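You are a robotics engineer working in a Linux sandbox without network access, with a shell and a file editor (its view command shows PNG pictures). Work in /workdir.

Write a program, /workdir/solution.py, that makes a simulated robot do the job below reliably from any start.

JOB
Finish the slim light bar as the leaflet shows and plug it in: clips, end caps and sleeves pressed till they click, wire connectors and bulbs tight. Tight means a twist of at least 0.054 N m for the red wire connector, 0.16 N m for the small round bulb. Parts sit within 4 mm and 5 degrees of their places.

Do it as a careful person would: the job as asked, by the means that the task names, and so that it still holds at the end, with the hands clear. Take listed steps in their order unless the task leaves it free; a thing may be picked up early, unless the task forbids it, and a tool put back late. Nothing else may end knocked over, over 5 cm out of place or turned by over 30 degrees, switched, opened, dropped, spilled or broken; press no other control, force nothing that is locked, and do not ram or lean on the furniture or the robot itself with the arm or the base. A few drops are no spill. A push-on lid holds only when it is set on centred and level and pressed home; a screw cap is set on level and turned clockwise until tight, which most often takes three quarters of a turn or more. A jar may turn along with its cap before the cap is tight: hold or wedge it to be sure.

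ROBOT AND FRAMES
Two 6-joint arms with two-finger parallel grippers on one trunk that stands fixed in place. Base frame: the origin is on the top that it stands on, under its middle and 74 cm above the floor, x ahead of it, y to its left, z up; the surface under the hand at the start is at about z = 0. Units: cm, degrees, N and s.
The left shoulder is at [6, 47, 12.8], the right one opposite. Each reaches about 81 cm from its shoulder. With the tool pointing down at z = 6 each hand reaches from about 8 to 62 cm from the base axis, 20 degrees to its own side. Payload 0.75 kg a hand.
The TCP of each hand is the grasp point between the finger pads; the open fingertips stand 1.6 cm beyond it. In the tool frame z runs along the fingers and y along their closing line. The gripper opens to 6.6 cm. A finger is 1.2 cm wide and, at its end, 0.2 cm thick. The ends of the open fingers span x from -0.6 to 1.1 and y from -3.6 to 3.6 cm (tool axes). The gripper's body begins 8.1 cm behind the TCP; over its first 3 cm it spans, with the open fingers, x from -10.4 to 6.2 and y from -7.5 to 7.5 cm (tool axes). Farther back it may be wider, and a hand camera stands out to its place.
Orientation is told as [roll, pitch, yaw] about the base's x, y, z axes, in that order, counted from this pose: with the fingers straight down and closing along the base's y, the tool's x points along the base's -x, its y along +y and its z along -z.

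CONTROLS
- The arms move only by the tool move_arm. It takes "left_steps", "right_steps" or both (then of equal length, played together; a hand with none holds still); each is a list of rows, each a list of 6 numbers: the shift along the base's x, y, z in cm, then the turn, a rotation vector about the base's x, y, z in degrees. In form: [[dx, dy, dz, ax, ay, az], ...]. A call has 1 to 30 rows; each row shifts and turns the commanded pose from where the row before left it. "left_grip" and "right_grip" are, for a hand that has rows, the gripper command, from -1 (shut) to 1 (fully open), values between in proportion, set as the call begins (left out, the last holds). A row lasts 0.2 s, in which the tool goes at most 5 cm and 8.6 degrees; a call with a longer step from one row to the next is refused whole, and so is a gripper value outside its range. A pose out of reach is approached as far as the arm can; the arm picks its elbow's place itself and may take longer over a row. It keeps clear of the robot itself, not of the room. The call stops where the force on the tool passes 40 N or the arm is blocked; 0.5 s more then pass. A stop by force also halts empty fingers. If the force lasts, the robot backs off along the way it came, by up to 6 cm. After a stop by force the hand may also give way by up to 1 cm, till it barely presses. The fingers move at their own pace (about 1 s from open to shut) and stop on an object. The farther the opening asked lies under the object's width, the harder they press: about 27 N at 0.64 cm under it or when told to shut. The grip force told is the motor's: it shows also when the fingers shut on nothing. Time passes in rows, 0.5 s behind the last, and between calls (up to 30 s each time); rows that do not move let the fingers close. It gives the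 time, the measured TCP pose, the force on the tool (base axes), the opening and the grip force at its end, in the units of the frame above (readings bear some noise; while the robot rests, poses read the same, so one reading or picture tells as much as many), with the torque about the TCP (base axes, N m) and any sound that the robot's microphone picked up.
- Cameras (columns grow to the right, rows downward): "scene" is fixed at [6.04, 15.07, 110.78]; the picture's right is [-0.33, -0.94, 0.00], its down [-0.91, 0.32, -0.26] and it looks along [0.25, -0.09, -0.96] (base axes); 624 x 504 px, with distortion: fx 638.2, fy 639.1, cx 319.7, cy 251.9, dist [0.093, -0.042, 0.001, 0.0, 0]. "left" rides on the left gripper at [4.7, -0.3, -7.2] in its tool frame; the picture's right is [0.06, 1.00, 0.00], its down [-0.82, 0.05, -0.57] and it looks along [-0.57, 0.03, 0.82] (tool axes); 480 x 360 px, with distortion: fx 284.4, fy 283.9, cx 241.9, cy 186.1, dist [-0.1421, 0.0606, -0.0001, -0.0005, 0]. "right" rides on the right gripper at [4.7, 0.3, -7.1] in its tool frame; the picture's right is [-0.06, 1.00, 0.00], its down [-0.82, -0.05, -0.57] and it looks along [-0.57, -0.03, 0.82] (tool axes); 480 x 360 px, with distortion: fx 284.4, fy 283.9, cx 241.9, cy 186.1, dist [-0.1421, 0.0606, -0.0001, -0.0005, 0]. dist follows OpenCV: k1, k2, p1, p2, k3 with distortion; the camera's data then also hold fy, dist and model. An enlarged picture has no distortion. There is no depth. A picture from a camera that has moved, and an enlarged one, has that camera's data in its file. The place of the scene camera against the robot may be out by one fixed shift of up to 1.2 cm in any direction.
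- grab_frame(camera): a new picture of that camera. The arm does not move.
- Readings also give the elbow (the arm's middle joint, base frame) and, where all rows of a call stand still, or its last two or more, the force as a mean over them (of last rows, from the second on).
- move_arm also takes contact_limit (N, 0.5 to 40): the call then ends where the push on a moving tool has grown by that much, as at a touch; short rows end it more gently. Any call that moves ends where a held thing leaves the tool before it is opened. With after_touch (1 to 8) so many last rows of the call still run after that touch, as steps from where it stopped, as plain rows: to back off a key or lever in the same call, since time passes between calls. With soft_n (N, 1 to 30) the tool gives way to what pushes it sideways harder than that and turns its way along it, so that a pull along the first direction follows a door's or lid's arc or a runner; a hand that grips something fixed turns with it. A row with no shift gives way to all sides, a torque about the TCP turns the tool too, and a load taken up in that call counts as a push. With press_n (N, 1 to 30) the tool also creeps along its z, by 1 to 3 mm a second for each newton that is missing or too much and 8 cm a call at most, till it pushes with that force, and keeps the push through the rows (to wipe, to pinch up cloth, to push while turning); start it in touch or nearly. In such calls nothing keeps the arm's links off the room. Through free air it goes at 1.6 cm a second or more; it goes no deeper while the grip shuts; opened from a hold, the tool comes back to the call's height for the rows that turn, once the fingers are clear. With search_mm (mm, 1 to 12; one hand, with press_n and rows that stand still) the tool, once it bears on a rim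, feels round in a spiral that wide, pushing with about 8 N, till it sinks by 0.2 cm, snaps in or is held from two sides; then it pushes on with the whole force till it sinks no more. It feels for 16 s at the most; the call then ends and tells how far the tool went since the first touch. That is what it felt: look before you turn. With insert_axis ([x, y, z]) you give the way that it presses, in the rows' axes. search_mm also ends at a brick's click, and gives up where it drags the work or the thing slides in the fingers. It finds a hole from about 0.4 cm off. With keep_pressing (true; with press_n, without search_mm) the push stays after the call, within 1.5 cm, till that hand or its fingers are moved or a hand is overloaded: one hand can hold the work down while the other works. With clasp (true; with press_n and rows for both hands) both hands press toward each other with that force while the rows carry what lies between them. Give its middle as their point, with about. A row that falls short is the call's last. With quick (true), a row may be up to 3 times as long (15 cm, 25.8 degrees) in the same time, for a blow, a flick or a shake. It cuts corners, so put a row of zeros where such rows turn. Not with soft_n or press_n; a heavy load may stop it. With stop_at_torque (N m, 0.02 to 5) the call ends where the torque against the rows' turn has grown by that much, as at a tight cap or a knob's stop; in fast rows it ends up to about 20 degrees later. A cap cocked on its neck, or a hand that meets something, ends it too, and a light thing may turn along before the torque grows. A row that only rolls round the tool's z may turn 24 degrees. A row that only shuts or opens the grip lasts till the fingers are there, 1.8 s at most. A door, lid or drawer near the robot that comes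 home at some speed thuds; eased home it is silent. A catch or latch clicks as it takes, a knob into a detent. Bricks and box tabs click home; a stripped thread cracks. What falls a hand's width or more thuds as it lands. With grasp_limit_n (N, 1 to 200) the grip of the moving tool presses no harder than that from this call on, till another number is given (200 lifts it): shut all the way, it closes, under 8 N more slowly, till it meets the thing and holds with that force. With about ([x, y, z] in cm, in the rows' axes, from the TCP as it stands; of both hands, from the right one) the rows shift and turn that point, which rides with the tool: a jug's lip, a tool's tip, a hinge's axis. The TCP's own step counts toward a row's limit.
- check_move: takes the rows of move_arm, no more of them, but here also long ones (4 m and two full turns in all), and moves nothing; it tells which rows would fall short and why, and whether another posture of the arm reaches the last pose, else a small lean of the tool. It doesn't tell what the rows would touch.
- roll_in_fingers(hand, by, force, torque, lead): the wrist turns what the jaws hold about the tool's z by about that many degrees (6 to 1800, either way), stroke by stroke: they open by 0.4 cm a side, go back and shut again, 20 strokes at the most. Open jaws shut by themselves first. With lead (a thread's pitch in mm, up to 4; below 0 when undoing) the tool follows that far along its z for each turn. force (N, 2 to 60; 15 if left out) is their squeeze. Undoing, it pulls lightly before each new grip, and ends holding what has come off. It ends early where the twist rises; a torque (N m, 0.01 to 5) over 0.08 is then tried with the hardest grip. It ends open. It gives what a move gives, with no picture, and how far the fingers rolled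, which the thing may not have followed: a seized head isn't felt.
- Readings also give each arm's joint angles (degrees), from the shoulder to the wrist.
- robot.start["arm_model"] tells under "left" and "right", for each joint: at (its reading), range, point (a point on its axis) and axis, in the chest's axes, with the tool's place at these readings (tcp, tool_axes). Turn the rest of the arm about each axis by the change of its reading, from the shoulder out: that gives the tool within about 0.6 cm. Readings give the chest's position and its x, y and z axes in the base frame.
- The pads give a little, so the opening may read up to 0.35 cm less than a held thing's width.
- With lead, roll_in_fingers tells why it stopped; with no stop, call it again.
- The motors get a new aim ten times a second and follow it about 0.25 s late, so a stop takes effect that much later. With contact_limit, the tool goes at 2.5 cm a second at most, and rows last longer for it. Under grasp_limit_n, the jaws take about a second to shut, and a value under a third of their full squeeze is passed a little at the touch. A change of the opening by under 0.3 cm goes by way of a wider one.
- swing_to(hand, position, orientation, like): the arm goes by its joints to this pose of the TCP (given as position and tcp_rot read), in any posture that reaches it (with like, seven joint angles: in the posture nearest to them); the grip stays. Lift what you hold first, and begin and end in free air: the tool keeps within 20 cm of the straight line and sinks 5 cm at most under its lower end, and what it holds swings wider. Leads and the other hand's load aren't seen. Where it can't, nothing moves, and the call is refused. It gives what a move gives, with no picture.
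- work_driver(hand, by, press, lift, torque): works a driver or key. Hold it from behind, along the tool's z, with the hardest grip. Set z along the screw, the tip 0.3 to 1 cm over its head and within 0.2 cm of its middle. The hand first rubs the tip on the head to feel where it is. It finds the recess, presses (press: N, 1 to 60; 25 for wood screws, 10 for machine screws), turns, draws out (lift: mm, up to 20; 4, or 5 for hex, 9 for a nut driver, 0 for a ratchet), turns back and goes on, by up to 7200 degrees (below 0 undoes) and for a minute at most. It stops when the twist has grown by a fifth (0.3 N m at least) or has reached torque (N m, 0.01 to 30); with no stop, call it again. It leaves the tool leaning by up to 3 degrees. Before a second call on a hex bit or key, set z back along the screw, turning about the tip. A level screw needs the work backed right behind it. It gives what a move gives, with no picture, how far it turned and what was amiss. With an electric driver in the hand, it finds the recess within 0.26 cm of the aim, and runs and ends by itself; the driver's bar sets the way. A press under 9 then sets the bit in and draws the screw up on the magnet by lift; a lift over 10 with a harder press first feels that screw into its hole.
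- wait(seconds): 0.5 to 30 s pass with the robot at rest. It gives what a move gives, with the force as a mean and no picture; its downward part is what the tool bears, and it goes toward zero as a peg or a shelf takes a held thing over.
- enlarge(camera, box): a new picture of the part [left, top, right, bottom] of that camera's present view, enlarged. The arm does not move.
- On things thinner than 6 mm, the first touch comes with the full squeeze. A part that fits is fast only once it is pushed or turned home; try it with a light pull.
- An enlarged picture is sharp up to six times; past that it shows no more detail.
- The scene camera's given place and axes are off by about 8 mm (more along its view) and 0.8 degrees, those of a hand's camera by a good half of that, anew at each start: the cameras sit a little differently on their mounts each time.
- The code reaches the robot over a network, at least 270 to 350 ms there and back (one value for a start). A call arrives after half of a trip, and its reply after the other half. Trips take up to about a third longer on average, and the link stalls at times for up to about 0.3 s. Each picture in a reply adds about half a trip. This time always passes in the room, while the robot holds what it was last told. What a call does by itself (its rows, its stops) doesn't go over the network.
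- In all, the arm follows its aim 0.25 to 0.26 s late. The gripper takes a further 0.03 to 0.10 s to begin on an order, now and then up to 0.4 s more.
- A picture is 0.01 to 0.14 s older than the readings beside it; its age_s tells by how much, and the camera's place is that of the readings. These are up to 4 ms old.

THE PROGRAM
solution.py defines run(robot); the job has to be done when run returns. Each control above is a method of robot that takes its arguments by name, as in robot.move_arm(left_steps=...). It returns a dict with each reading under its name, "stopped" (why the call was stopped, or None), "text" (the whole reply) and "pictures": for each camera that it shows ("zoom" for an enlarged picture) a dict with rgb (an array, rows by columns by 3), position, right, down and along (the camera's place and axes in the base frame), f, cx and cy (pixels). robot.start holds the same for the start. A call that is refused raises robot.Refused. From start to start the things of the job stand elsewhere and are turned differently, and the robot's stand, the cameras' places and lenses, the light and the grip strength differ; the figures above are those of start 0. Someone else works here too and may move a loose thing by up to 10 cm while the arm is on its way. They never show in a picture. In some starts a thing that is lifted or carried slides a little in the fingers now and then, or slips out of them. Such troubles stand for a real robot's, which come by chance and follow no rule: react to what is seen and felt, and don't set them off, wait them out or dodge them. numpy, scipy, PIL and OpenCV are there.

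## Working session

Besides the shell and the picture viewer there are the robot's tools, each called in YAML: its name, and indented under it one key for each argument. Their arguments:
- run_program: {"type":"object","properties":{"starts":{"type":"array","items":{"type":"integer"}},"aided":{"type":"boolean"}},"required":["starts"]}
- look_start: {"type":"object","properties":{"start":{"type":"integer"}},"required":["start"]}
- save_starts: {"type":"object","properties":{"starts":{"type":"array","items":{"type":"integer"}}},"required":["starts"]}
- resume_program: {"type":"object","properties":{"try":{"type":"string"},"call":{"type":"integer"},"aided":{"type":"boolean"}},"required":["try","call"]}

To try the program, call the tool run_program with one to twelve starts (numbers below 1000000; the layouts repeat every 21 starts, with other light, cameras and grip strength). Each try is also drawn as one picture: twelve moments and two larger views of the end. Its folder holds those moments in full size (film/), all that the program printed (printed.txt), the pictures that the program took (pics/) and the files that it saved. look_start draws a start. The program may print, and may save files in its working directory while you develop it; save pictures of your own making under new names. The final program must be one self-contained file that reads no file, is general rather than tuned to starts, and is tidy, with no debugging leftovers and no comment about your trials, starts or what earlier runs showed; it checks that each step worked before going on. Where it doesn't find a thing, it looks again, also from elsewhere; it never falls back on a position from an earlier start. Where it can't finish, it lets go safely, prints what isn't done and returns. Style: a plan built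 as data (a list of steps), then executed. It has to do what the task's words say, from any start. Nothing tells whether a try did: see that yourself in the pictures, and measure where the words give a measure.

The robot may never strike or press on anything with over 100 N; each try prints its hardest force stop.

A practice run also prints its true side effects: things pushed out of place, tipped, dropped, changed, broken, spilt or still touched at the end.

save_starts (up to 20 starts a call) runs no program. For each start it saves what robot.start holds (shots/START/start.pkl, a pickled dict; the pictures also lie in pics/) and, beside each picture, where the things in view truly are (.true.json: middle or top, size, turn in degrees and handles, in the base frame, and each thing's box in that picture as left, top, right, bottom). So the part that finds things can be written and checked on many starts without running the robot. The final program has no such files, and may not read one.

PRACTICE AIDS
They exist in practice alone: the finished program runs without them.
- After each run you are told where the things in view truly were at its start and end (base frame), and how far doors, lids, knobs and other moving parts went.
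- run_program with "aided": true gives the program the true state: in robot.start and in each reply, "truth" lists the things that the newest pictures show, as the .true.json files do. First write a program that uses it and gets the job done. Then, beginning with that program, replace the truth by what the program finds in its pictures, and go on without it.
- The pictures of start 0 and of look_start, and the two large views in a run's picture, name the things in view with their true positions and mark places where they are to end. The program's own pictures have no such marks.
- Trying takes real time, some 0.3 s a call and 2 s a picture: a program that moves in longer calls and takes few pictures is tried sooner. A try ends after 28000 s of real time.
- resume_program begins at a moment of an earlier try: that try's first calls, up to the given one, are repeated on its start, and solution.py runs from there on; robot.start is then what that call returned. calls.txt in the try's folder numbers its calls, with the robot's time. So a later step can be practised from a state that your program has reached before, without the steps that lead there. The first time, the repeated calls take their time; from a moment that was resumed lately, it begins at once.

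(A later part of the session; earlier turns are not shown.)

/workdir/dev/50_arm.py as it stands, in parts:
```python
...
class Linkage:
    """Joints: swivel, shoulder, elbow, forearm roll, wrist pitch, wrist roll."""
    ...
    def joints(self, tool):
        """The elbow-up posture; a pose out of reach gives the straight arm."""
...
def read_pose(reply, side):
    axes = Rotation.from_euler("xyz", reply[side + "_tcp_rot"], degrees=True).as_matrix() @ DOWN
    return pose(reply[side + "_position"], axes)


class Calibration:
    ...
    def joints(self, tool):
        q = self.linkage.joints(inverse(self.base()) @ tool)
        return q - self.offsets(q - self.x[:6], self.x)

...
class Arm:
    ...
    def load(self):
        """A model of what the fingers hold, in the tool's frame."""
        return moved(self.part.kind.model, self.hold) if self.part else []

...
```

```bash
cd /workdir/runs; grep -E "STEP|TROUBLE|route|END|seek" 033_start0/log.txt | cut -c1-170; echo; grep -E "STEP|TROUBLE|route|END|seek" 033_start2/log.txt | cut -c1-170
```

```text
27 68s STEP 0 clip [0.   0.   2.33] real 100
27 68s route clip [-17.27  35.66   1.05] L5u(2)
53 152s STEP 1 clip [  0.   -21.21   2.33] real 202
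53 152s route clip [-5.48 27.51  1.96] L0+R0(6)
72 197s route clip [-25.01  -7.39   1.05] R0(1)
97 257s STEP 2 connector [ 0.  11.5  3.4] real 344
97 257s route connector [-6.   24.48  2.01] L0(0)
196 495s STEP 3 connector [  0.  -11.5   3.4] real 728
196 495s route connector [-19.97  14.81   1.09] R20d(5)
274 653s STEP 4 end cap [ 0.   24.15  2.33] real 1002
274 653s route end cap [ 6.67 35.12  2.73] L0(1)
299 706s STEP 5 end cap [  0.   -24.15   2.33] real 1083
299 706s route end cap [ 14.64 -36.08   2.69] R0(1)
324 758s STEP 6 cover [0.   0.   2.09] real 1164
324 758s route cover [-13.63   2.28   2.19] R0(2)
361 828s STEP 7 sleeve [ 0.   17.25  5.7 ] real 1271
361 828s route sleeve [  9.95 -22.05   2.01] R0+L0(5)
379 875s route sleeve [-17.45   1.63   1.09] L0(0)
408 942s STEP 8 sleeve [0.   5.75 5.7 ] real 1431
408 942s route sleeve [12.39 -5.93  1.99] R15d(2)
439 1007s STEP 9 sleeve [ 0.   -5.75  5.7 ] real 1532
439 1007s route sleeve [  9.92 -13.75   2.01] R0(0)
532 1177s TROUBLE the sleeve did not go home
541 1198s seek near [(array([ 7.36, -2.95,  2.01]), np.float64(0.04)), (array([ 2.02, -7.54,  2.02]), 0.0), (array([ 9.88, -8.86,  2.02]), np.float64(-0.0))]
568 1270s seek all [(array([-38.05,   9.61,   1.1 ]), np.float64(0.06))]
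568 1270s route sleeve [  9.94 -30.29   2.01] R0(0)
620 1369s TROUBLE the sleeve did not go home
632 1396s route sleeve [-17.49   0.02   1.09] R0(0)
683 1487s TROUBLE the sleeve did not go home
695 1514s route sleeve [-17.45   0.04   1.09] R0(0)
748 1609s TROUBLE the sleeve did not go home
760 1636s route sleeve [-17.47   0.03   1.09] R0(0)
811 1729s TROUBLE the sleeve did not go home
823 1755s route sleeve [-17.45   0.01   1.09] R0(0)
874 1849s TROUBLE the sleeve did not go home
886 1876s route sleeve [-17.43  -0.01   1.09] R0(0)
939 1976s TROUBLE the sleeve did not go home
951 2004s route sleeve [-17.47   0.1    1.09] R0(0)
1004 2102s TROUBLE the sleeve did not go home
1017 2134s END real 3105

27 68s STEP 0 clip [0.   0.   2.33] real 109
27 68s route clip [-10.95  27.45   1.97] L20d(4)
47 142s STEP 1 clip [  0.   -21.21   2.33] real 195
47 142s route clip [-5.47 27.45  1.97] L0+R0(5)
65 179s route clip [-21.25   8.33   1.05] R0(1)
89 237s STEP 2 connector [ 0.  11.5  3.4] real 335
89 237s route connector [ 9.21 32.83  2.  ] L0(0)
134 337s STEP 3 connector [  0.  -11.5   3.4] real 489
134 337s route connector [-16.01  28.39   1.09] L0+R0(5)
152 380s route connector [-21.36   8.29   1.09] R0(0)
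252 620s STEP 4 end cap [ 0.   24.15  2.33] real 940
252 620s route end cap [16.19 34.64  2.62] L10u(3)
279 681s STEP 5 end cap [  0.   -24.15   2.33] real 1032
279 681s route end cap [ 14.74 -41.53   2.02] R0(2)
304 734s STEP 6 cover [0.   0.   2.09] real 1115
304 734s route cover [-9.99 -0.    2.7 ] R0(1)
339 798s STEP 7 sleeve [ 0.   17.25  5.7 ] real 1219
339 798s route sleeve [ 12.44 -13.86   1.98] R30d(5)
399 917s STEP 8 sleeve [0.   5.75 5.7 ] real 1446
399 917s route sleeve [  9.92 -22.     2.01] R5d(1)
504 1112s TROUBLE the sleeve did not go home
514 1139s seek near [(array([12.68,  6.95,  2.01]), np.float64(0.29)), (array([8.26, 6.12, 2.02]), np.float64(0.22)), (array([10.44, 15.34,  2.02]), np.float64(0.04)), (a
541 1214s seek all [(array([  0.21, -53.83,   1.1 ]), np.float64(0.19)), (array([  3.67, -54.54,   1.09]), np.float64(0.15))]
541 1214s route sleeve [  9.91 -30.22   2.  ] R0(1)
600 1335s TROUBLE the sleeve is not seen in the fingers
613 1365s route sleeve [ 9.9  -5.48  2.  ] R0(1)
706 1540s TROUBLE the sleeve did not go home
719 1572s route sleeve [-12.24  -3.6    2.01] R0(1)
824 1775s TROUBLE the sleeve did not go home
836 1801s route sleeve [-12.06  -3.47   2.01] R0(1)
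935 1987s TROUBLE the sleeve did not go home
945 2013s seek near [(array([ 2.85, 35.28,  1.89]), np.float64(0.37)), (array([ 3.84, 29.22,  2.01]), np.float64(0.11)), (array([6.06, 7.01, 2.03]), np.float64(0.05)), (a
972 2089s seek all [(array([ 3.49, 30.65,  2.02]), np.float64(0.67)), (array([-19.54,   4.12,   1.1 ]), np.float64(0.42)), (array([-17.12,   6.85,   1.09]), np.float64(0.
972 2089s route sleeve [-19.54   4.12   1.1 ] R5d(1)
975 2103s TROUBLE the sleeve is not where it was
983 2120s seek near [(array([-19.54,   4.15,   1.09]), np.float64(0.35)), (array([16.41,  7.85,  2.01]), np.float64(0.21)), (array([9.07, 5.79, 2.02]), 0.0), (array([12.2
1010 2195s seek all [(array([-19.43,   3.99,   1.09]), np.float64(0.39)), (array([-17.11,   6.94,   1.28]), np.float64(0.32)), (array([  0.01, -53.83,   1.1 ]), np.float6
1010 2195s route sleeve [-16.84   7.     1.09] R0(1)
1015 2213s TROUBLE the sleeve is not where it was
1023 2234s seek near [(array([-16.8,   7.2,   1.3]), np.float64(0.52)), (array([12.29,  6.61,  2.01]), np.float64(0.38)), (array([-22.38,   5.8 ,   1.12]), np.float64(0.3
1050 2308s seek all [(array([-22.49,   4.56,   1.08]), np.float64(0.38)), (array([  0.24, -53.66,   1.09]), np.float64(0.19)), (array([  3.64, -54.52,   1.09]), np.float6
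1050 2308s route sleeve [-16.8   7.2   1.3] R5d(1)
1104 2415s TROUBLE the sleeve did not go home
1117 2446s END real 3506
```

```bash
cd /workdir/runs; awk '/STEP 6/,/STEP 9/' 033_start0/log.txt | grep -E "STEP|push|felt|poised|heard|feel" | cut -c1-170 | head -120
```

```text
324 758s STEP 6 cover [0.   0.   2.09] real 1164
333 777s    feel narrow 0.85 wide 0.85 [-0.08 -0.02  0.01  0.75 -0.39 -0.1 ]
333 777s    feel 0.85/176/0.8 [-0.08 -0.    0.01  0.3  -0.39 -0.07] true-est [0.01 0.09 0.  ] yaw 91.0/1.2 tilt 9.0/9.0
335 782s    feel 0.84/174/0.5 [ 0.   -0.02  0.    0.51  0.01 -0.02] true-est [0.   0.03 0.  ] yaw 90.0/-0.3 tilt 1.0/0.3
337 785s    feel 0.85/176/0.2 [ 0.   -0.01  0.    0.22  0.   -0.02] true-est [ 0.04 -0.02 -0.07] yaw 90.0/0.0 tilt 1.0/0.4
339 788s    feel 0.86/179/0.1 [ 0.   -0.    0.    0.06 -0.   -0.  ] true-est [ 0.06  0.02 -0.04] yaw 90.0/0.0 tilt 1.0/0.3
339 788s poised [-0.07 -0.03  5.95 -0.18  0.23  0.01] [ 57.06  45.25  42.91  -1.39  94.27 -31.81]
340 792s push 0 [-0.01  0.02  5.01  0.02  0.02  0.05] [10.2 14.3  0.4] False
341 792s    feel 0.87/179/0.1 [ 0.   -0.    0.    0.05  0.01  0.01] true-est [ 0.02 -0.02  0.01] yaw 90.0/-0.0 tilt 1.0/0.0
341 792s felt [-0.02  0.02  5.   -0.02  0.04 -0.02]
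342 796s push 0 [-0.02  0.    4.18  0.08  0.04 -0.07] [-6.2 -9.6 -6.1] False
343 796s    feel 0.86/179/0.1 [-0.   -0.   -0.    0.13 -0.01 -0.  ] true-est [ 0.02 -0.01 -0.07] yaw 90.0/-0.1 tilt 1.0/0.1
343 796s felt [-0.01  0.01  4.18  0.06 -0.11 -0.05]
344 799s push 0 [-0.09 -0.06  3.34 -0.14  0.1  -0.09] [-11.4 -17.4  -8.2] False
345 799s    feel 0.87/180/0.0 [-0.    0.    0.   -0.02  0.01 -0.  ] true-est [-0.02 -0.01 -0.04] yaw 90.0/-0.1 tilt 1.0/0.2
345 799s felt [-0.09 -0.09  3.35 -0.14  0.18 -0.13]
346 803s push 0 [-0.1  -0.13  2.4  -0.24  0.07  0.02] [-5.  -6.9 -6.2] False
347 803s    feel 0.86/178/0.3 [-0.    0.01  0.   -0.24  0.03 -0.02] true-est [-0.01 -0.02 -0.08] yaw 90.0/0.1 tilt 1.0/0.4
347 803s felt [-0.1  -0.09  2.39 -0.25  0.32  0.07]
348 806s push 0 [-0.07  0.    1.82  0.05  0.01  0.13] [ 8.  15.1  0.4] False
349 806s    feel 0.88/164/0.1 [ 0.01 -0.    0.    0.06  0.12  0.03] true-est [0.05 0.   0.08] yaw 90.0/0.1 tilt 1.0/0.3
349 806s felt [-0.04 -0.    1.73 -0.03 -0.32  0.14]
350 810s push 0 [-0.1  -0.07  1.29 -0.12  0.08  0.02] [-11.2 -17.8  -7.9] False
351 810s    feel 0.84/153/0.2 [-0.   -0.01  0.    0.16 -0.04  0.01] true-est [ 0.02 -0.01 -0.  ] yaw 90.0/0.0 tilt 1.0/0.1
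351 810s felt [-0.11 -0.09  1.31 -0.09 -0.11  0.01]
352 813s push 0 [-0.03 -0.02  0.99  0.11 -0.03  0.09] [ 8.5 11.7  0.6] False
353 813s    feel 0.88/165/0.1 [ 0.01 -0.    0.    0.03  0.07  0.02] true-est [-0.02  0.03  0.02] yaw 90.0/0.2 tilt 1.0/0.1
353 813s felt [ 0.02 -0.02  0.99  0.13  0.    0.2 ]
354 816s push 0 [-0.   -0.06  0.38 -0.17  0.11  0.18] [ 6.7  9.7 -1.1] False
355 816s    feel 0.90/136/0.9 [ 0.05  0.03  0.   -0.73 -0.04 -0.  ] true-est [0.01 0.12 0.03] yaw 90.0/0.2 tilt 1.0/1.0
355 816s felt [-0.04 -0.13  0.38 -0.11  0.96  0.22]
356 820s push 0 [ 0.06  0.01  0.14 -0.05 -0.22  0.11] [10.2 15.5  4.9] False
357 820s    feel narrow 0.82 wide 0.85 [-0.04 -0.02  0.    0.59  0.29 -0.02]
357 820s    feel 0.82/153/0.4 [ 0.03  0.02 -0.   -0.33  0.22  0.  ] true-est [-0.06  0.1   0.07] yaw 90.0/0.2 tilt 0.0/0.3
357 820s felt [ 0.06 -0.01  0.14 -0.29  0.06  0.16]
358 823s push 3 [-0.03 -0.01  0.15  0.11 -0.16  0.24] [ -7.5 -11.3  -6.1] False
359 823s    feel 0.82/152/0.4 [ 0.01  0.01 -0.   -0.28  0.45 -0.02] true-est [-0.03  0.09  0.06] yaw 90.0/0.0 tilt 0.0/0.4
359 823s felt [-0.07 -0.01  0.15 -0.39  0.09  0.04]
361 828s STEP 7 sleeve [ 0.   17.25  5.7 ] real 1271
370 854s    feel narrow 0.81 wide 0.81 [ 0.02  0.01 -0.04  0.1   0.16  0.11]
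370 854s    feel 0.81/89/0.5 [ 0.02  0.01 -0.04  0.09  0.15  0.04] true-est [ 0.02 -0.02  0.  ] yaw -90.0/29.9 tilt 0.0/0.2
372 861s    feel 0.84/94/0.4 [ 0.    0.   -0.02  0.25  0.02  0.03] true-est [ 0.01  0.1  -0.05] yaw -105.0/14.8 tilt 0.0/0.5
374 864s    feel 0.82/91/0.2 [ 0.   -0.    0.   -0.11 -0.03 -0.02] true-est [ 0.03  0.09 -0.05] yaw -105.0/15.3 tilt 0.0/0.2
376 868s    feel narrow 0.74 wide 0.74 [ 0.01 -0.   -0.01  0.06  0.17 -0.01]
376 868s    feel 0.74/82/0.1 [ 0.01 -0.   -0.01  0.04  0.16 -0.01] true-est [0.1  0.01 0.01] yaw -105.0/14.8 tilt 0.0/0.3
389 907s    feel narrow 0.76 wide 0.77 [ 0.05  0.   -0.03  0.83  1.34  0.19]
389 907s    feel 0.76/84/0.9 [ 0.04  0.01 -0.02 -0.69  0.43 -0.04] true-est [0.04 0.   0.05] yaw -105.0/-14.6 tilt 0.0/0.6
391 913s    feel 0.78/86/0.3 [-0.01  0.01  0.02  0.    0.08  0.02] true-est [-0.03  0.03  0.04] yaw -135.0/-45.0 tilt 1.0/0.2
393 916s    feel 0.78/86/0.7 [ 0.01 -0.   -0.01  0.51  0.74  0.03] true-est [0.   0.08 0.03] yaw -135.0/-45.0 tilt 1.0/1.2
395 919s    feel 0.78/86/0.3 [ 0.   -0.   -0.01  0.25  0.2   0.  ] true-est [-0.01  0.08 -0.02] yaw -135.0/-45.1 tilt 1.0/0.4
395 919s poised [ 0.    0.07  2.52  0.04  0.4  -0.08] [-45.72  16.65  91.72  -1.25  70.21  -0.7 ]
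396 922s push 0 [-0.02 -0.11  1.63 -0.18 -0.1   0.4 ] [ 5.5 -7.8  1.5] False
397 922s    feel 0.78/87/0.1 [-0.   -0.   -0.    0.14 -0.01 -0.  ] true-est [0.01 0.04 0.07] yaw -135.0/-44.6 tilt 2.0/0.3
397 922s felt [-0.01 -0.1   1.64 -0.28 -0.02  0.37]
398 926s push 0 [ 0.02 -0.05  1.19  0.   -0.16 -0.02] [ 4.  -2.  -1.6] False
399 926s    feel 0.78/86/0.2 [ 0.   -0.01 -0.01  0.14  0.01 -0.01] true-est [0.01 0.11 0.02] yaw -135.0/-45.0 tilt 2.0/0.2
399 926s felt [-0.01 -0.06  1.18 -0.04 -0.15  0.01]
400 929s push 0 [ 0.01 -0.01  0.62 -0.11 -0.07  0.1 ] [ 2.3 -2.9  2. ] False
401 929s    feel 0.75/82/0.2 [ 0.   -0.01 -0.    0.19 -0.02 -0.  ] true-est [-0.    0.07  0.05] yaw -135.0/-45.0 tilt 2.0/0.3
401 929s felt [ 0.   -0.02  0.66 -0.3   0.06  0.02]
402 932s push 0 [-0.04  0.01  0.18 -0.16 -0.08 -0.09] [-5.1  6.3 -4.7] False
403 932s    feel 0.74/82/0.3 [ 0.01  0.   -0.01  0.15 -0.06  0.01] true-est [ 0.02  0.02 -0.  ] yaw -135.0/-45.0 tilt 2.0/0.3
403 932s felt [-0.01  0.02  0.21 -0.25 -0.02 -0.02]
404 936s push 0 [ 0.04 -0.02  0.24 -0.32 -0.09  0.08] [-2.1  2.  -0.7] False
405 936s    feel 0.74/82/0.1 [ 0.   -0.   -0.    0.11  0.01 -0.  ] true-est [-0.03  0.07 -0.02] yaw -135.0/-45.0 tilt 2.0/0.4
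405 936s felt [ 0.03 -0.03  0.23 -0.4  -0.01  0.02]
406 939s       >> move_arm {'heard': 'snap'}
406 939s push 4 [ 0.03 -0.02  0.07 -0.13 -0.02  0.43] [ 0.1  1.8 -1.5] True
407 940s       >> move_arm {'heard': 'pop'}
408 942s STEP 8 sleeve [0.   5.75 5.7 ] real 1431
418 968s    feel narrow 0.84 wide 0.84 [ 0.02  0.01 -0.05  0.08 -0.12  0.05]
418 968s    feel 0.84/97/0.5 [ 0.02  0.01 -0.05  0.05 -0.13  0.01] true-est [ 0.02 -0.02  0.03] yaw -109.0/45.1 tilt 0.0/0.3
420 972s    feel 0.81/93/0.2 [-0.    0.   -0.02 -0.02  0.05  0.01] true-est [ 0.05  0.07 -0.01] yaw -94.0/59.8 tilt 0.0/0.0
422 976s    feel 0.84/97/0.1 [ 0.    0.   -0.   -0.03  0.08  0.01] true-est [0.   0.04 0.06] yaw -94.0/60.0 tilt 0.0/0.2
424 979s    feel 0.82/94/0.1 [ 0.   -0.   -0.    0.05  0.07 -0.01] true-est [-0.    0.05  0.03] yaw -94.0/60.1 tilt 1.0/0.3
424 979s poised [ 0.    0.11  2.67  0.27 -0.03  0.09] [60.01 42.88 49.77 -1.64 73.38  1.16]
425 982s push 0 [ 0.03  0.02  1.61  0.04 -0.01  0.02] [-4.5 -5.9 -3.2] False
426 982s    feel 0.77/88/0.2 [ 0.   -0.   -0.02 -0.04 -0.05  0.  ] true-est [0.06 0.04 0.06] yaw -94.0/60.0 tilt 0.0/0.1
426 982s felt [0.03 0.02 1.65 0.13 0.04 0.01]
427 986s push 0 [ 0.09  0.02  1.11 -0.06 -0.08  0.04] [ 1.1  2.6 -2.7] False
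428 986s    feel 0.72/83/0.1 [-0.    0.   -0.01 -0.02  0.07  0.01] true-est [ 0.03  0.02 -0.01] yaw -94.0/60.0 tilt 0.0/0.1
428 986s felt [ 0.07  0.03  1.11 -0.14 -0.    0.04]
429 989s push 0 [ 0.01 -0.01  0.58  0.03 -0.11  0.1 ] [ -7.6 -13.1  -6.2] False
430 989s    feel 0.72/83/0.1 [-0.   -0.    0.01  0.06  0.05 -0.01] true-est [-0.02  0.06  0.04] yaw -94.0/60.1 tilt 1.0/0.2
430 989s felt [ 0.02 -0.01  0.56 -0.08 -0.19  0.08]
431 993s push 0 [ 0.05  0.03  0.16  0.02 -0.02  0.01] [3.8 7.2 2. ] False
432 993s    feel 0.69/79/0.2 [ 0.01 -0.   -0.01  0.09  0.18 -0.03] true-est [0.06 0.02 0.03] yaw -94.0/60.0 tilt 0.0/0.2
432 993s felt [ 0.04  0.03  0.18 -0.17  0.    0.05]
433 996s push 0 [ 0.05  0.05  0.16  0.13 -0.07  0.06] [4.3 9.  2.4] False
434 996s    feel 0.69/80/0.4 [0.01 0.   0.   0.02 0.79 0.01] true-est [ 0.05 -0.01  0.04] yaw -94.0/60.0 tilt 0.0/0.6
434 996s felt [ 0.05  0.05  0.16 -0.52  0.25  0.03]
435 999s push 4 [ 0.04  0.03  0.19  0.21 -0.09  0.  ] [ 7.4 12.   4. ] False
436 999s    feel 0.68/79/0.1 [ 0.   -0.   -0.01  0.04  0.04 -0.01] true-est [0.07 0.02 0.01] yaw -94.0/60.0 tilt 1.0/0.1
436 999s felt [ 0.03  0.03  0.19  0.12 -0.08  0.04]
437 1003s       >> move_arm {'heard': 'snap'}
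437 1003s push 9 [ 0.01  0.07  0.05  0.12 -0.08  0.03] [ 6.7 11.1  2.7] True
438 1005s       >> move_arm {'heard': 'pop'}
439 1007s STEP 9 sleeve [ 0.   -5.75  5.7 ] real 1532
```

```bash
cd /workdir/runs; for s in 0 2; do awk '/STEP 2/,/STEP 4/' 033_start$s/log.txt | grep -E "STEP|push|poised|heard|twist|grip |stopped" | cut -c1-130 ; done
```

```text
97 257s STEP 2 connector [ 0.  11.5  3.4] real 344
113 294s poised [ 0.02 -0.02  1.2  -0.22  0.01  0.07] [-51.34  28.9   79.87  -0.11  72.26  23.2 ]
114 297s push 0 [-0.06  0.05  0.65 -0.03  0.07  0.06] [ 7.8 -9.   0.9] False
116 300s push 0 [-0.03  0.03  0.01 -0.05  0.07  0.04] [-4.6  5.5 -5.6] False
118 303s push 3 [-0.06  0.02  0.06 -0.08 -0.02 -0.03] [-3.2  2.4 -1.4] False
130 330s grip 1.23 16.0 0.034 [-0.   -0.04 -0.08] true-est [0. 0. 0.] yaw 37.0/-75.0 tilt 0.0/0.0
132 335s    twist 33 0.023 1.23 [-0.02 -0.   -0.13]
134 340s    twist 65 -0.021 1.23 [-0.    0.04 -0.18]
136 344s    twist 98 -0.039 1.23 [-0.    0.06 -0.19]
138 349s    twist 131 0.012 1.23 [-0.03  0.06 -0.21]
140 354s    twist 163 0.011 1.23 [-0.01  0.06 -0.23]
142 358s    twist 196 0.046 1.23 [-0.    0.06 -0.25]
144 363s    twist 229 0.046 1.23 [ 0.01  0.05 -0.26]
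150 380s grip 1.24 17.2 0.031 [-0.06 -0.05  0.02] true-est [ 0.   0.  -0.1] yaw 171.0/-75.0 tilt 0.0/0.0
152 385s    twist 261 -0.04 1.24 [-0.1  -0.01 -0.01]
154 390s    twist 294 -0.065 1.24 [-0.12  0.03 -0.01]
156 395s    twist 327 0.035 1.24 [-0.08  0.08 -0.03]
158 400s    twist 360 -0.034 1.24 [-0.04  0.12 -0.05]
160 405s    twist 392 0.024 1.24 [ 0.03  0.12 -0.08]
162 409s    twist 425 0.051 1.24 [ 0.07  0.09 -0.11]
164 414s    twist 458 0.052 1.24 [ 0.1   0.04 -0.1 ]
170 431s grip 1.26 16.3 0.007 [-0.    0.03  0.01] true-est [ 0.   0.  -0.2] yaw -59.0/-75.0 tilt 0.0/0.0
172 436s    twist 491 -0.018 1.24 [-0.03  0.   -0.03]
174 441s    twist 523 0.034 1.24 [-0.03  0.01 -0.08]
176 445s    twist 556 0.017 1.24 [-0.01  0.03 -0.09]
178 450s    twist 589 0.058 1.24 [ 0.01  0.04 -0.11]
180 455s    twist 622 0.048 1.24 [ 0.03  0.02 -0.12]
182 460s    twist 654 0.068 1.24 [ 0.05  0.01 -0.14]
184 464s    twist 686 -0.012 1.24 [ 0.06 -0.01 -0.17]
190 482s grip 1.23 16.0 -0.022 [-0.03 -0.08  0.04] true-est [ 0.   0.  -0.3] yaw 81.0/-75.0 tilt 0.0/0.0
192 486s    twist 719 0.047 1.23 [-0.06 -0.04 -0.  ]
194 491s    twist 751 0.14 1.24 [-0.07 -0.01 -0.04]
196 495s STEP 3 connector [  0.  -11.5   3.4] real 728
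214 540s poised [-0.04  0.07  1.09 -0.05  0.25  0.02] [ 42.4   16.88 102.84  19.09  49.1  -58.74]
215 543s push 0 [ 0.01 -0.05  0.52 -0.08 -0.24  0.01] [6.5 4.4 0.5] False
217 546s push 0 [-0.   -0.17  0.04 -0.22 -0.   -0.01] [ 1.1 -0.5  0.8] False
219 550s push 0 [ 0.   -0.28  0.21 -0.03 -0.05 -0.25] [-7.2 -8.7  0.6] False
221 553s push 3 [-0.01 -0.31  0.21 -0.36  0.02 -0.05] [-5.9 -6.4  1.1] False
223 556s push 6 [-0.   -0.29  0.2  -0.47  0.02 -0.31] [-1.5 -2.6  3.5] False
232 570s poised [ 0.01 -0.05  1.04 -0.11  0.4  -0.12] [ 46.38  17.8  100.14   6.28  50.86 -31.89]
233 573s push 0 [ 0.06 -0.01  0.49 -0.03 -0.05  0.06] [-0.2 -0.2 -1.6] False
235 577s push 0 [-0.   -0.06  0.23 -0.09  0.18 -0.2 ] [-1.2 -3.   2.7] False
237 580s push 0 [-0.02 -0.12  0.19 -0.11  0.08 -0.27] [3.9 2.5 7.7] False
239 583s push 3 [-0.01 -0.1   0.19  0.06 -0.08  0.  ] [0.6 0.8 2.7] False
241 586s push 6 [-0.04 -0.12  0.19 -0.12  0.14 -0.08] [-2.2 -3.8  1.1] False
250 599s poised [ 0.01 -0.03  1.12 -0.17  0.21  0.09] [ 46.41  16.94 101.52   6.51  48.78 -32.4 ]
251 603s push 0 [ 0.04  0.03  0.61 -0.07 -0.12 -0.11] [5.3 6.  1.1] False
253 606s push 0 [ 0.02 -0.07  0.12 -0.1   0.05 -0.17] [-2.7 -3.7 -0.1] False
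255 610s push 3 [-0.01 -0.07  0.14  0.06 -0.33 -0.34] [-3.4 -5.6 -4.1] False
266 634s grip 1.28 16.5 0.012 [-0.03 -0.03 -0.  ] true-est [0.  0.  0.1] yaw -127.0/75.0 tilt 0.0/0.0
268 639s    twist 32 -0.033 1.27 [-0.03  0.01 -0.06]
270 644s    twist 65 0.035 1.27 [-0.01  0.01 -0.1 ]
272 648s    twist 98 0.088 1.27 [-0.01  0.01 -0.13]
274 653s STEP 4 end cap [ 0.   24.15  2.33] real 1002
89 237s STEP 2 connector [ 0.  11.5  3.4] real 335
105 273s poised [-0.07 -0.01  1.13 -0.09  0.03 -0.24] [-56.14  38.91  63.01   4.08  80.35  19.59]
106 277s push 0 [-0.07  0.06  0.65 -0.05 -0.06  0.01] [-8.8 11.9 -3.8] False
108 280s push 0 [ 0.02  0.04  0.07 -0.05  0.   -0.21] [-6.5 10.8 -9.5] False
110 283s push 3 [-0.01  0.06  0.04  0.18  0.19 -0.05] [-9.3 13.4 -5.2] False
122 310s grip 1.26 19.3 0.01 [0.02 0.03 0.04] true-est [0. 0. 0.] yaw 172.0/-75.0 tilt 0.0/0.0
124 315s    twist 32 0.03 1.25 [0.04 0.01 0.01]
126 319s    twist 65 0.013 1.25 [ 0.04 -0.   -0.01]
128 324s    twist 98 0.017 1.25 [ 0.03 -0.   -0.06]
130 329s    twist 131 0.043 1.25 [ 0.02 -0.   -0.07]
132 334s    twist 163 0.106 1.25 [ 0.   -0.   -0.09]
134 337s STEP 3 connector [  0.  -11.5   3.4] real 489
168 418s poised [ 0.04  0.02  1.14  0.06  0.17 -0.05] [ 46.9   18.62  96.7   -5.15  64.8  -12.24]
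169 422s push 0 [ 0.04  0.05  0.52 -0.15 -0.09 -0.22] [ 1.3  1.5 -2.1] False
171 425s push 0 [ 0.01  0.05  0.02 -0.16 -0.14  0.2 ] [ 3.9  2.8 -0.7] False
173 428s push 3 [ 0.05 -0.   -0.2   0.06  0.05  0.06] [-3.2 -3.3 -4.5] False
184 452s grip 1.21 17.2 0.043 [ 0.04 -0.02  0.04] true-est [0. 0. 0.] yaw -180.0/60.0 tilt 0.0/0.0
186 457s    twist 33 -0.011 1.21 [ 0.02 -0.03  0.02]
188 462s    twist 65 -0.059 1.21 [ 0.02 -0.03 -0.04]
190 466s    twist 98 0.028 1.21 [-0.   -0.03 -0.08]
192 471s    twist 131 -0.041 1.21 [-0.01 -0.02 -0.1 ]
194 476s    twist 164 -0.013 1.21 [-0.02 -0.01 -0.11]
196 481s    twist 197 -0.061 1.21 [-0.02  0.01 -0.14]
198 486s    twist 229 0.011 1.21 [-0.02  0.01 -0.14]
204 502s grip 1.23 18.8 0.08 [-0.04 -0.01  0.01] true-est [ 0.   0.  -0.1] yaw -50.0/60.0 tilt 0.0/0.0
206 507s    twist 262 -0.007 1.22 [-0.03 -0.01 -0.02]
208 512s    twist 294 -0.133 1.25 [-0.02 -0.03 -0.04]
210 517s    twist 327 -0.017 1.25 [-0.03 -0.03 -0.05]
212 522s    twist 360 -0.136 1.25 [-0.05 -0.02 -0.06]
214 526s    twist 393 -0.028 1.25 [-0.06 -0.   -0.06]
216 531s    twist 426 -0.028 1.25 [-0.06  0.01 -0.1 ]
218 536s    twist 459 -0.063 1.25 [-0.06  0.01 -0.12]
224 552s grip 1.26 19.6 0.01 [-0.01 -0.03  0.02] true-est [ 0.   0.  -0.2] yaw 84.0/60.0 tilt 0.0/0.0
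226 557s    twist 492 -0.019 1.21 [-0.01 -0.04 -0.03]
228 561s    twist 524 -0.06 1.21 [-0.02 -0.04 -0.06]
230 566s    twist 557 -0.085 1.21 [-0.04 -0.06 -0.1 ]
232 571s    twist 590 -0.039 1.21 [-0.07 -0.06 -0.12]
234 576s    twist 623 -0.014 1.21 [-0.07 -0.05 -0.16]
236 581s    twist 656 -0.033 1.21 [-0.06 -0.02 -0.18]
238 586s    twist 689 0.048 1.21 [-0.04 -0.02 -0.19]
244 602s grip 1.28 19.1 0.012 [-0.02 -0.03 -0.04] true-est [-0.1  0.  -0.4] yaw -142.0/60.0 tilt 0.0/0.0
246 607s    twist 721 0.027 1.26 [-0.03  0.01 -0.07]
248 612s    twist 754 0.068 1.29 [-0.03 -0.06 -0.12]
250 616s    twist 786 0.112 1.26 [-0.11 -0.14 -0.16]
252 620s STEP 4 end cap [ 0.   24.15  2.33] real 940
```

```bash
cd /workdir/dev; cat ../runs/026_start0/log.txt | cut -c1-260; cat > t21.py <<'EOF'
exec(open('dv.py').read())
def calls(run):
    f=open(f'../runs/{run}/calls.pkl','rb'); L=[]
    try:
        while 1: L.append(pickle.load(f))
    except EOFError: return L
if __name__=='__main__':
  for run in('033_start0','033_start2'):
    L=calls(run); st=L[0][2]
    for i,(n,kw,r) in enumerate(L):
        if n=='wait':
            side='left' if any('left_steps' in l[1] for l in L[i-1:i]) else 'right'
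            K=Linkage(st['arm_model'][side],np.array(st['chest position'])); T=read_pose(r,side); q=K.joints(T); p=L[i-1][2]
            print(i,side,'%.0f'%q[5],np.array(r[side+'_ft_torque']),'%.3f'%(-np.array(r[side+'_ft_torque'])@T[:3,2]),'before %.3f'%(-np.array(p[side+'_ft_torque'])@T[:3,2]),np.array(r[side+'_force']))
    print([k for k in r]); print([k for k in L[131][2]])
EOF
python3 t21.py | sed -n '1,34p;35,36p'
```

```text
129 298s    follow [ 0.1  -0.05  0.06  0.07  0.05 -0.03] [ 0.2  0.4 -0.5]
139 312s rest [-0.03 -0.01 -0.02  0.03 -0.04 -0.02 -0.03  0.   -0.02 -0.03]
145 330s wait [ 0.01 -0.01 -0.02  0.01  0.    0.  ]
170 372s fwd [ 0.04  0.03 -0.02  0.03  0.01 -0.01  0.03 -0.    0.01  0.03  0.07  0.    0.09  0.04 -0.    0.   -0.03  0.    0.06  0.    0.01 -0.04 -0.02  0.01  0.  ]
196 421s fwd [ 0.02  0.1   0.04  0.06  0.01  0.11  0.06  0.09  0.06  0.05  0.03  0.04  0.05  0.02  0.03  0.08  0.06 -0.    0.02  0.01  0.02  0.03  0.01  0.02 -0.02]
200 445s 0.03 [83, 149] 
204 470s 0.045 [84, 150] 
208 494s 0.06 [84, 142] 
212 516s 0.08 [84, 143] 
129 left -110 [0.24 0.11 0.03] 0.034 before 0.004 [ 7.1 -8.7  1.1]
132 left -77 [-0.05 -0.19  0.06] 0.057 before 0.036 [-1.   1.9  5.6]
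134 left -44 [0.19 0.04 0.01] 0.013 before 0.073 [ 2.3 -4.1  8.2]
136 left -11 [-0.2  -0.22  0.  ] -0.005 before -0.004 [-1.9  2.1  6.5]
138 left 21 [-0.18 -0.15  0.05] 0.046 before 0.058 [-2.5  5.   5.1]
140 left 54 [0.23 0.2  0.04] 0.045 before 0.064 [ 4.1 -2.8  9.7]
142 left 87 [-0.01  0.03  0.08] 0.080 before 0.044 [ 0.8 -0.4  7.7]
144 left 120 [-0.05  0.    0.08] 0.079 before -0.007 [1.5 0.4 7.2]
149 left -110 [ 0.07 -0.02  0.03] 0.031 before 0.009 [ 0.2  0.4 -0.9]
152 left -77 [ 0.04 -0.03 -0.01] -0.010 before 0.006 [-1.  -0.3  8.2]
154 left -44 [-0.15 -0.21 -0.03] -0.034 before 0.035 [-4.8  5.1  7.8]
156 left -11 [-0.17 -0.15  0.07] 0.066 before 0.064 [-4.7  5.8  8.3]
158 left 22 [-0.15 -0.22  0.  ] -0.004 before 0.082 [-4.7  4.8  7.8]
160 left 55 [-0.27 -0.16  0.06] 0.055 before 0.052 [-4.1  6.6  6.5]
162 left 88 [0.07 0.09 0.08] 0.082 before 0.093 [ 2.1 -2.1  8.4]
164 left 121 [0.13 0.12 0.08] 0.082 before 0.034 [ 2.1 -2.5 10.1]
169 left -110 [-0.12 -0.14  0.01] 0.007 before 0.054 [-3.3  3.4 -3.3]
172 left -77 [-0.02 -0.02 -0.01] -0.011 before 0.034 [-5.   5.4  5.9]
174 left -44 [-0.02  0.13  0.04] 0.041 before 0.083 [-1.9  0.5  9.1]
176 left -11 [-0.23 -0.19  0.03] 0.024 before 0.054 [-6.4  7.5  5.5]
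178 left 22 [-0.21 -0.14  0.07] 0.065 before 0.074 [-5.9  7.3  5.5]
180 left 55 [-0.25 -0.1   0.06] 0.055 before 0.090 [-2.9  4.7  6.5]
182 left 87 [-0.27 -0.12  0.08] 0.076 before 0.040 [-4.3  5.1  6.2]
184 left 120 [ 0.38  0.1  -0.01] -0.004 before 0.094 [ 4.1 -4.6 11.3]
189 left -110 [-0.01 -0.12 -0.02] -0.022 before 0.048 [ 1.4 -2.  -0.9]
192 left -77 [-0.17 -0.21  0.03] 0.026 before 0.035 [-4.6  3.5  7.6]
194 left -44 [-0.06 -0.03  0.12] 0.119 before 0.212 [-2.9  2.1  6.2]
265 right -111 [-0.2   0.27  0.  ] 0.012 before 0.003 [ 2.4  3.9 -0.5]
268 right -78 [-0.17  0.21 -0.03] -0.021 before 0.028 [-0.5 -0.6  5.6]
270 right -45 [ 0.1  -0.06  0.05] 0.047 before 0.023 [-0.1 -1.4  7.6]
272 right -12 [ 0.22 -0.21  0.11] 0.100 before 0.039 [-1.3 -2.6  6.7]
['stopped', 't', 'left_position', 'left_tcp_rot', 'left_force', 'left_ft_torque', 'left_finger_gap', 'left_grasp_force', 'left_joint angles', 'left_elbow', 'right_position', 'right_tcp_rot', 'right_force', 'right_ft_torque', 'right_finger_gap', 'right_grasp_force', 'right_joint angles', 'right_elbow', "right joints allow a turn about the tool's z of", 'chest position', 'chest axes', 'stops so far', 'truth']
['stopped', 't', 'left_position', 'left_tcp_rot', 'left_force', 'left_ft_torque', 'left_finger_gap', 'left_grasp_force', 'left_joint angles', 'left_elbow', 'right_position', 'right_tcp_rot', 'right_force', 'right_ft_torque', 'right_finger_gap', 'right_grasp_force', 'right_joint angles', 'right_elbow', "left joints allow a turn about the tool's z of", 'chest position', 'chest axes', 'truth']
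121 left -110 [0.18 0.05 0.02] 0.010 before 0.017 [ 2.6 -3.   0.4]
124 left -77 [0.15 0.29 0.06] 0.039 before 0.089 [ 1.1 -3.1  8.7]
126 left -44 [-0.3  -0.22  0.  ] 0.022 before 0.037 [-6.1  7.9  5.7]
```

```bash
cd /workdir/dev; ls; wc -l [0-9]*.py devrun.py full.py res.py; cat 00_head.py 10_geom.py 68_plan.py; cat mk.sh full.py res.py
```

```text
00_head.py
10_geom.py
20_solids.py
30_fit.py
40_models.py
45_kinds.py
50_arm.py
55_bar.py
60_table.py
65_grasp.py
68_plan.py
70_job.py
a.log
b.log
ba.py
base0.py
devrun.py
ds.py
ds0.pkl
ds1.pkl
ds11.pkl
ds15.pkl
ds16.pkl
ds19.pkl
ds5.pkl
ds6.pkl
ds9.pkl
dv.py
e1.py
e10.py
e11.py
e12.py
e13.py
e14.py
e15.py
e16.py
e2.py
e3.py
e4.py
e5.py
e6.py
e7.py
e8.py
e9.py
fit_bulb.pkl
fit_cap.pkl
fit_clip.pkl
fit_connector.pkl
fit_cover.pkl
fit_plug.pkl
fit_sleeve.pkl
full.py
kin0.py
lag.pkl
mk.sh
o1.txt
o2.txt
old_70_job.txt
p10.py
p8.py
p9.py
plot.py
res.py
sh.py
t.py
t1.py
t10.py
t11.py
t12.py
t13.py
t14.py
t15.py
t16.py
t17.py
t18.py
t19.py
t2.py
t20.py
t21.py
t3.py
t4.py
t5.py
t6.py
t7.py
t8.py
t9.py
tri.py
   19 00_head.py
   97 10_geom.py
  144 20_solids.py
  230 30_fit.py
   61 40_models.py
   52 45_kinds.py
  280 50_arm.py
   41 55_bar.py
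  192 60_table.py
  125 65_grasp.py
   29 68_plan.py
  378 70_job.py
   79 devrun.py
   10 full.py
    1 res.py
 1738 total
"""Assembles the slim light bar as its leaflet shows, and plugs it in.

Units are cm, degrees and N. Poses are 4 x 4 matrices. The hands' readings are a few degrees off, so
every fine move is measured in the hand's own camera: solid models of the bar, the fingers and the
parts are fitted to the edges in the picture.
"""
import math
from contextlib import suppress
from dataclasses import dataclass, field
from functools import lru_cache
from itertools import product

import cv2
import numpy as np
from scipy.optimize import least_squares
from scipy.spatial import ConvexHull
from scipy.spatial.transform import Rotation

cv2.setNumThreads(1)


# ---------------------------------------------------------------- poses

X, Y, Z = np.eye(3)
DOWN = np.diag([-1.0, 1.0, -1.0])  # the tool's axes with the fingers down, closing along y


def turn(vector):
    return cv2.Rodrigues(np.radians(np.asarray(vector, float)))[0]


def turn_y(angle):
    c, s = math.cos(math.radians(angle)), math.sin(math.radians(angle))
    return np.array([[c, 0, s], [0, 1, 0], [-s, 0, c]])


def turn_z(angle):
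    c, s = math.cos(math.radians(angle)), math.sin(math.radians(angle))
    return np.array([[c, -s, 0], [s, c, 0], [0, 0, 1]])


def turn_of(rotation):
    return Rotation.from_matrix(rotation[:3, :3]).as_rotvec(degrees=True)


def pose(place=(0, 0, 0), rotation=None):
    result = np.eye(4)
    result[:3, 3] = place
    if rotation is not None:
        result[:3, :3] = rotation
    return result


def inverse(frame):
    return pose(-frame[:3, :3].T @ frame[:3, 3], frame[:3, :3].T)


def carry(frame, points):
    return np.asarray(points, float) @ frame[:3, :3].T + frame[:3, 3]


def motion(six):
    """The pose of a shift and a rotation vector."""
    return pose(six[:3], turn(six[3:]))


def six_of(frame):
    return np.r_[frame[:3, 3], turn_of(frame)]


def shifted(frame, by):
    return pose(by) @ frame


def turned(frame, vector, about=None):
    """The frame turned about base axes through a point, by default its own origin."""
    about = frame[:3, 3] if about is None else np.asarray(about, float)
    return pose(about) @ pose(rotation=turn(vector)) @ pose(-about) @ frame


def step_to(goal, start):
    """The shift and the turn, both in outer axes, that lead from one pose to another."""
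    return np.r_[goal[:3, 3] - start[:3, 3], turn_of(goal[:3, :3] @ start[:3, :3].T)]


def adjoint(frame):
    """Maps a small motion told in the frame's own axes to the same motion told outside it."""
    rotation, place = frame[:3, :3], frame[:3, 3]
    lever = np.cross(place, rotation.T).T * math.pi / 180
    return np.block([[rotation, lever], [np.zeros((3, 3)), rotation]])


def length(vector):
    return float(np.linalg.norm(vector))


def unit(vectors):
    vectors = np.asarray(vectors, float)
    return vectors / np.maximum(np.linalg.norm(vectors, axis=-1, keepdims=True), 1e-9)


def angle_between(a, b):
    return math.degrees(math.acos(np.clip(unit(a) @ unit(b), -1, 1)))


def aligning(a, b):
    """The smallest rotation vector that takes direction a to direction b."""
    return unit(np.cross(a, b)) * angle_between(a, b)


def heading(vector):
    return math.degrees(math.atan2(vector[1], vector[0]))


def wrapped(angle, period=360):
    return (angle + period / 2) % period - period / 2


# ---------------------------------------------------------------- the plan

@dataclass(frozen=True)
class Thread:
    pitch: float
    squeeze: float  # the grip for turning; it slips before the thread can come to harm
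    torque: float  # N m that count as tight


@dataclass(frozen=True)
class Step:
    kind: Kind
    place: tuple  # where the part's foot is once it has been pushed home
    entry: float  # how far over that place it first meets the bar
    pushes: tuple  # the forces that are tried in turn whenever it does not go on
    clicks: bool = False
    thread: Thread = None


FIRM, LIGHT = (0, 4, 9, 14, 18, 24), (0, 3, 6)
PLAN = [*(Step(CLIP, (0, y, PLATE_TOP), 0.45, FIRM, clicks=True) for y in SEATS),
        *(Step(CONNECTOR, (0, y, 3.4), 0.85, LIGHT, thread=Thread(0.2, 20, 0.054)) for y in WIRES),
        *(Step(CAP, (0, y, PLATE_TOP), 1.0, FIRM, clicks=True) for y in ENDS),
        Step(COVER, (0, 0, PLINTH_TOP), SOCKET_TOP - PLINTH_TOP, LIGHT),
        *(Step(SLEEVE, (0, y, 5.7), 2.2, FIRM, clicks=True) for y in SOCKETS),
        *(Step(BULB, (0, y, 6.2), 1.7, LIGHT, thread=Thread(0.36, 9, 0.16)) for y in SOCKETS[::-1]),
        Step(PLUG, tuple(OUTLET - 1.6 * Z), 1.6, FIRM, clicks=True)]
#!/bin/bash
cd /workdir/dev; cat "$@" > ../solution.py; python3 -m py_compile ../solution.py && date
def run(robot, resume=None):
    robot=Logged(robot); t0=time.time(); done=0
    if RESUME: w=restore('/workdir/runs/%s/cp_%d.pkl'%RESUME[:2]); done=RESUME[1]
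    else: w=Worker(robot); w.survey()
    for k,step in list(enumerate(PLAN))[done:RESUME[2] if RESUME else 99]:
        checkpoint(w,str(k)); LOG('STEP',k,step.kind.name,np.array(step.place),'real %.0f'%(time.time()-t0))
        try: w.perform(step)
        except Trouble as e: print('not done from',k,e); break
    for arm in w.arms: w.park(arm)
    LOG('END real %.0f'%(time.time()-t0))
RESUME=None
```

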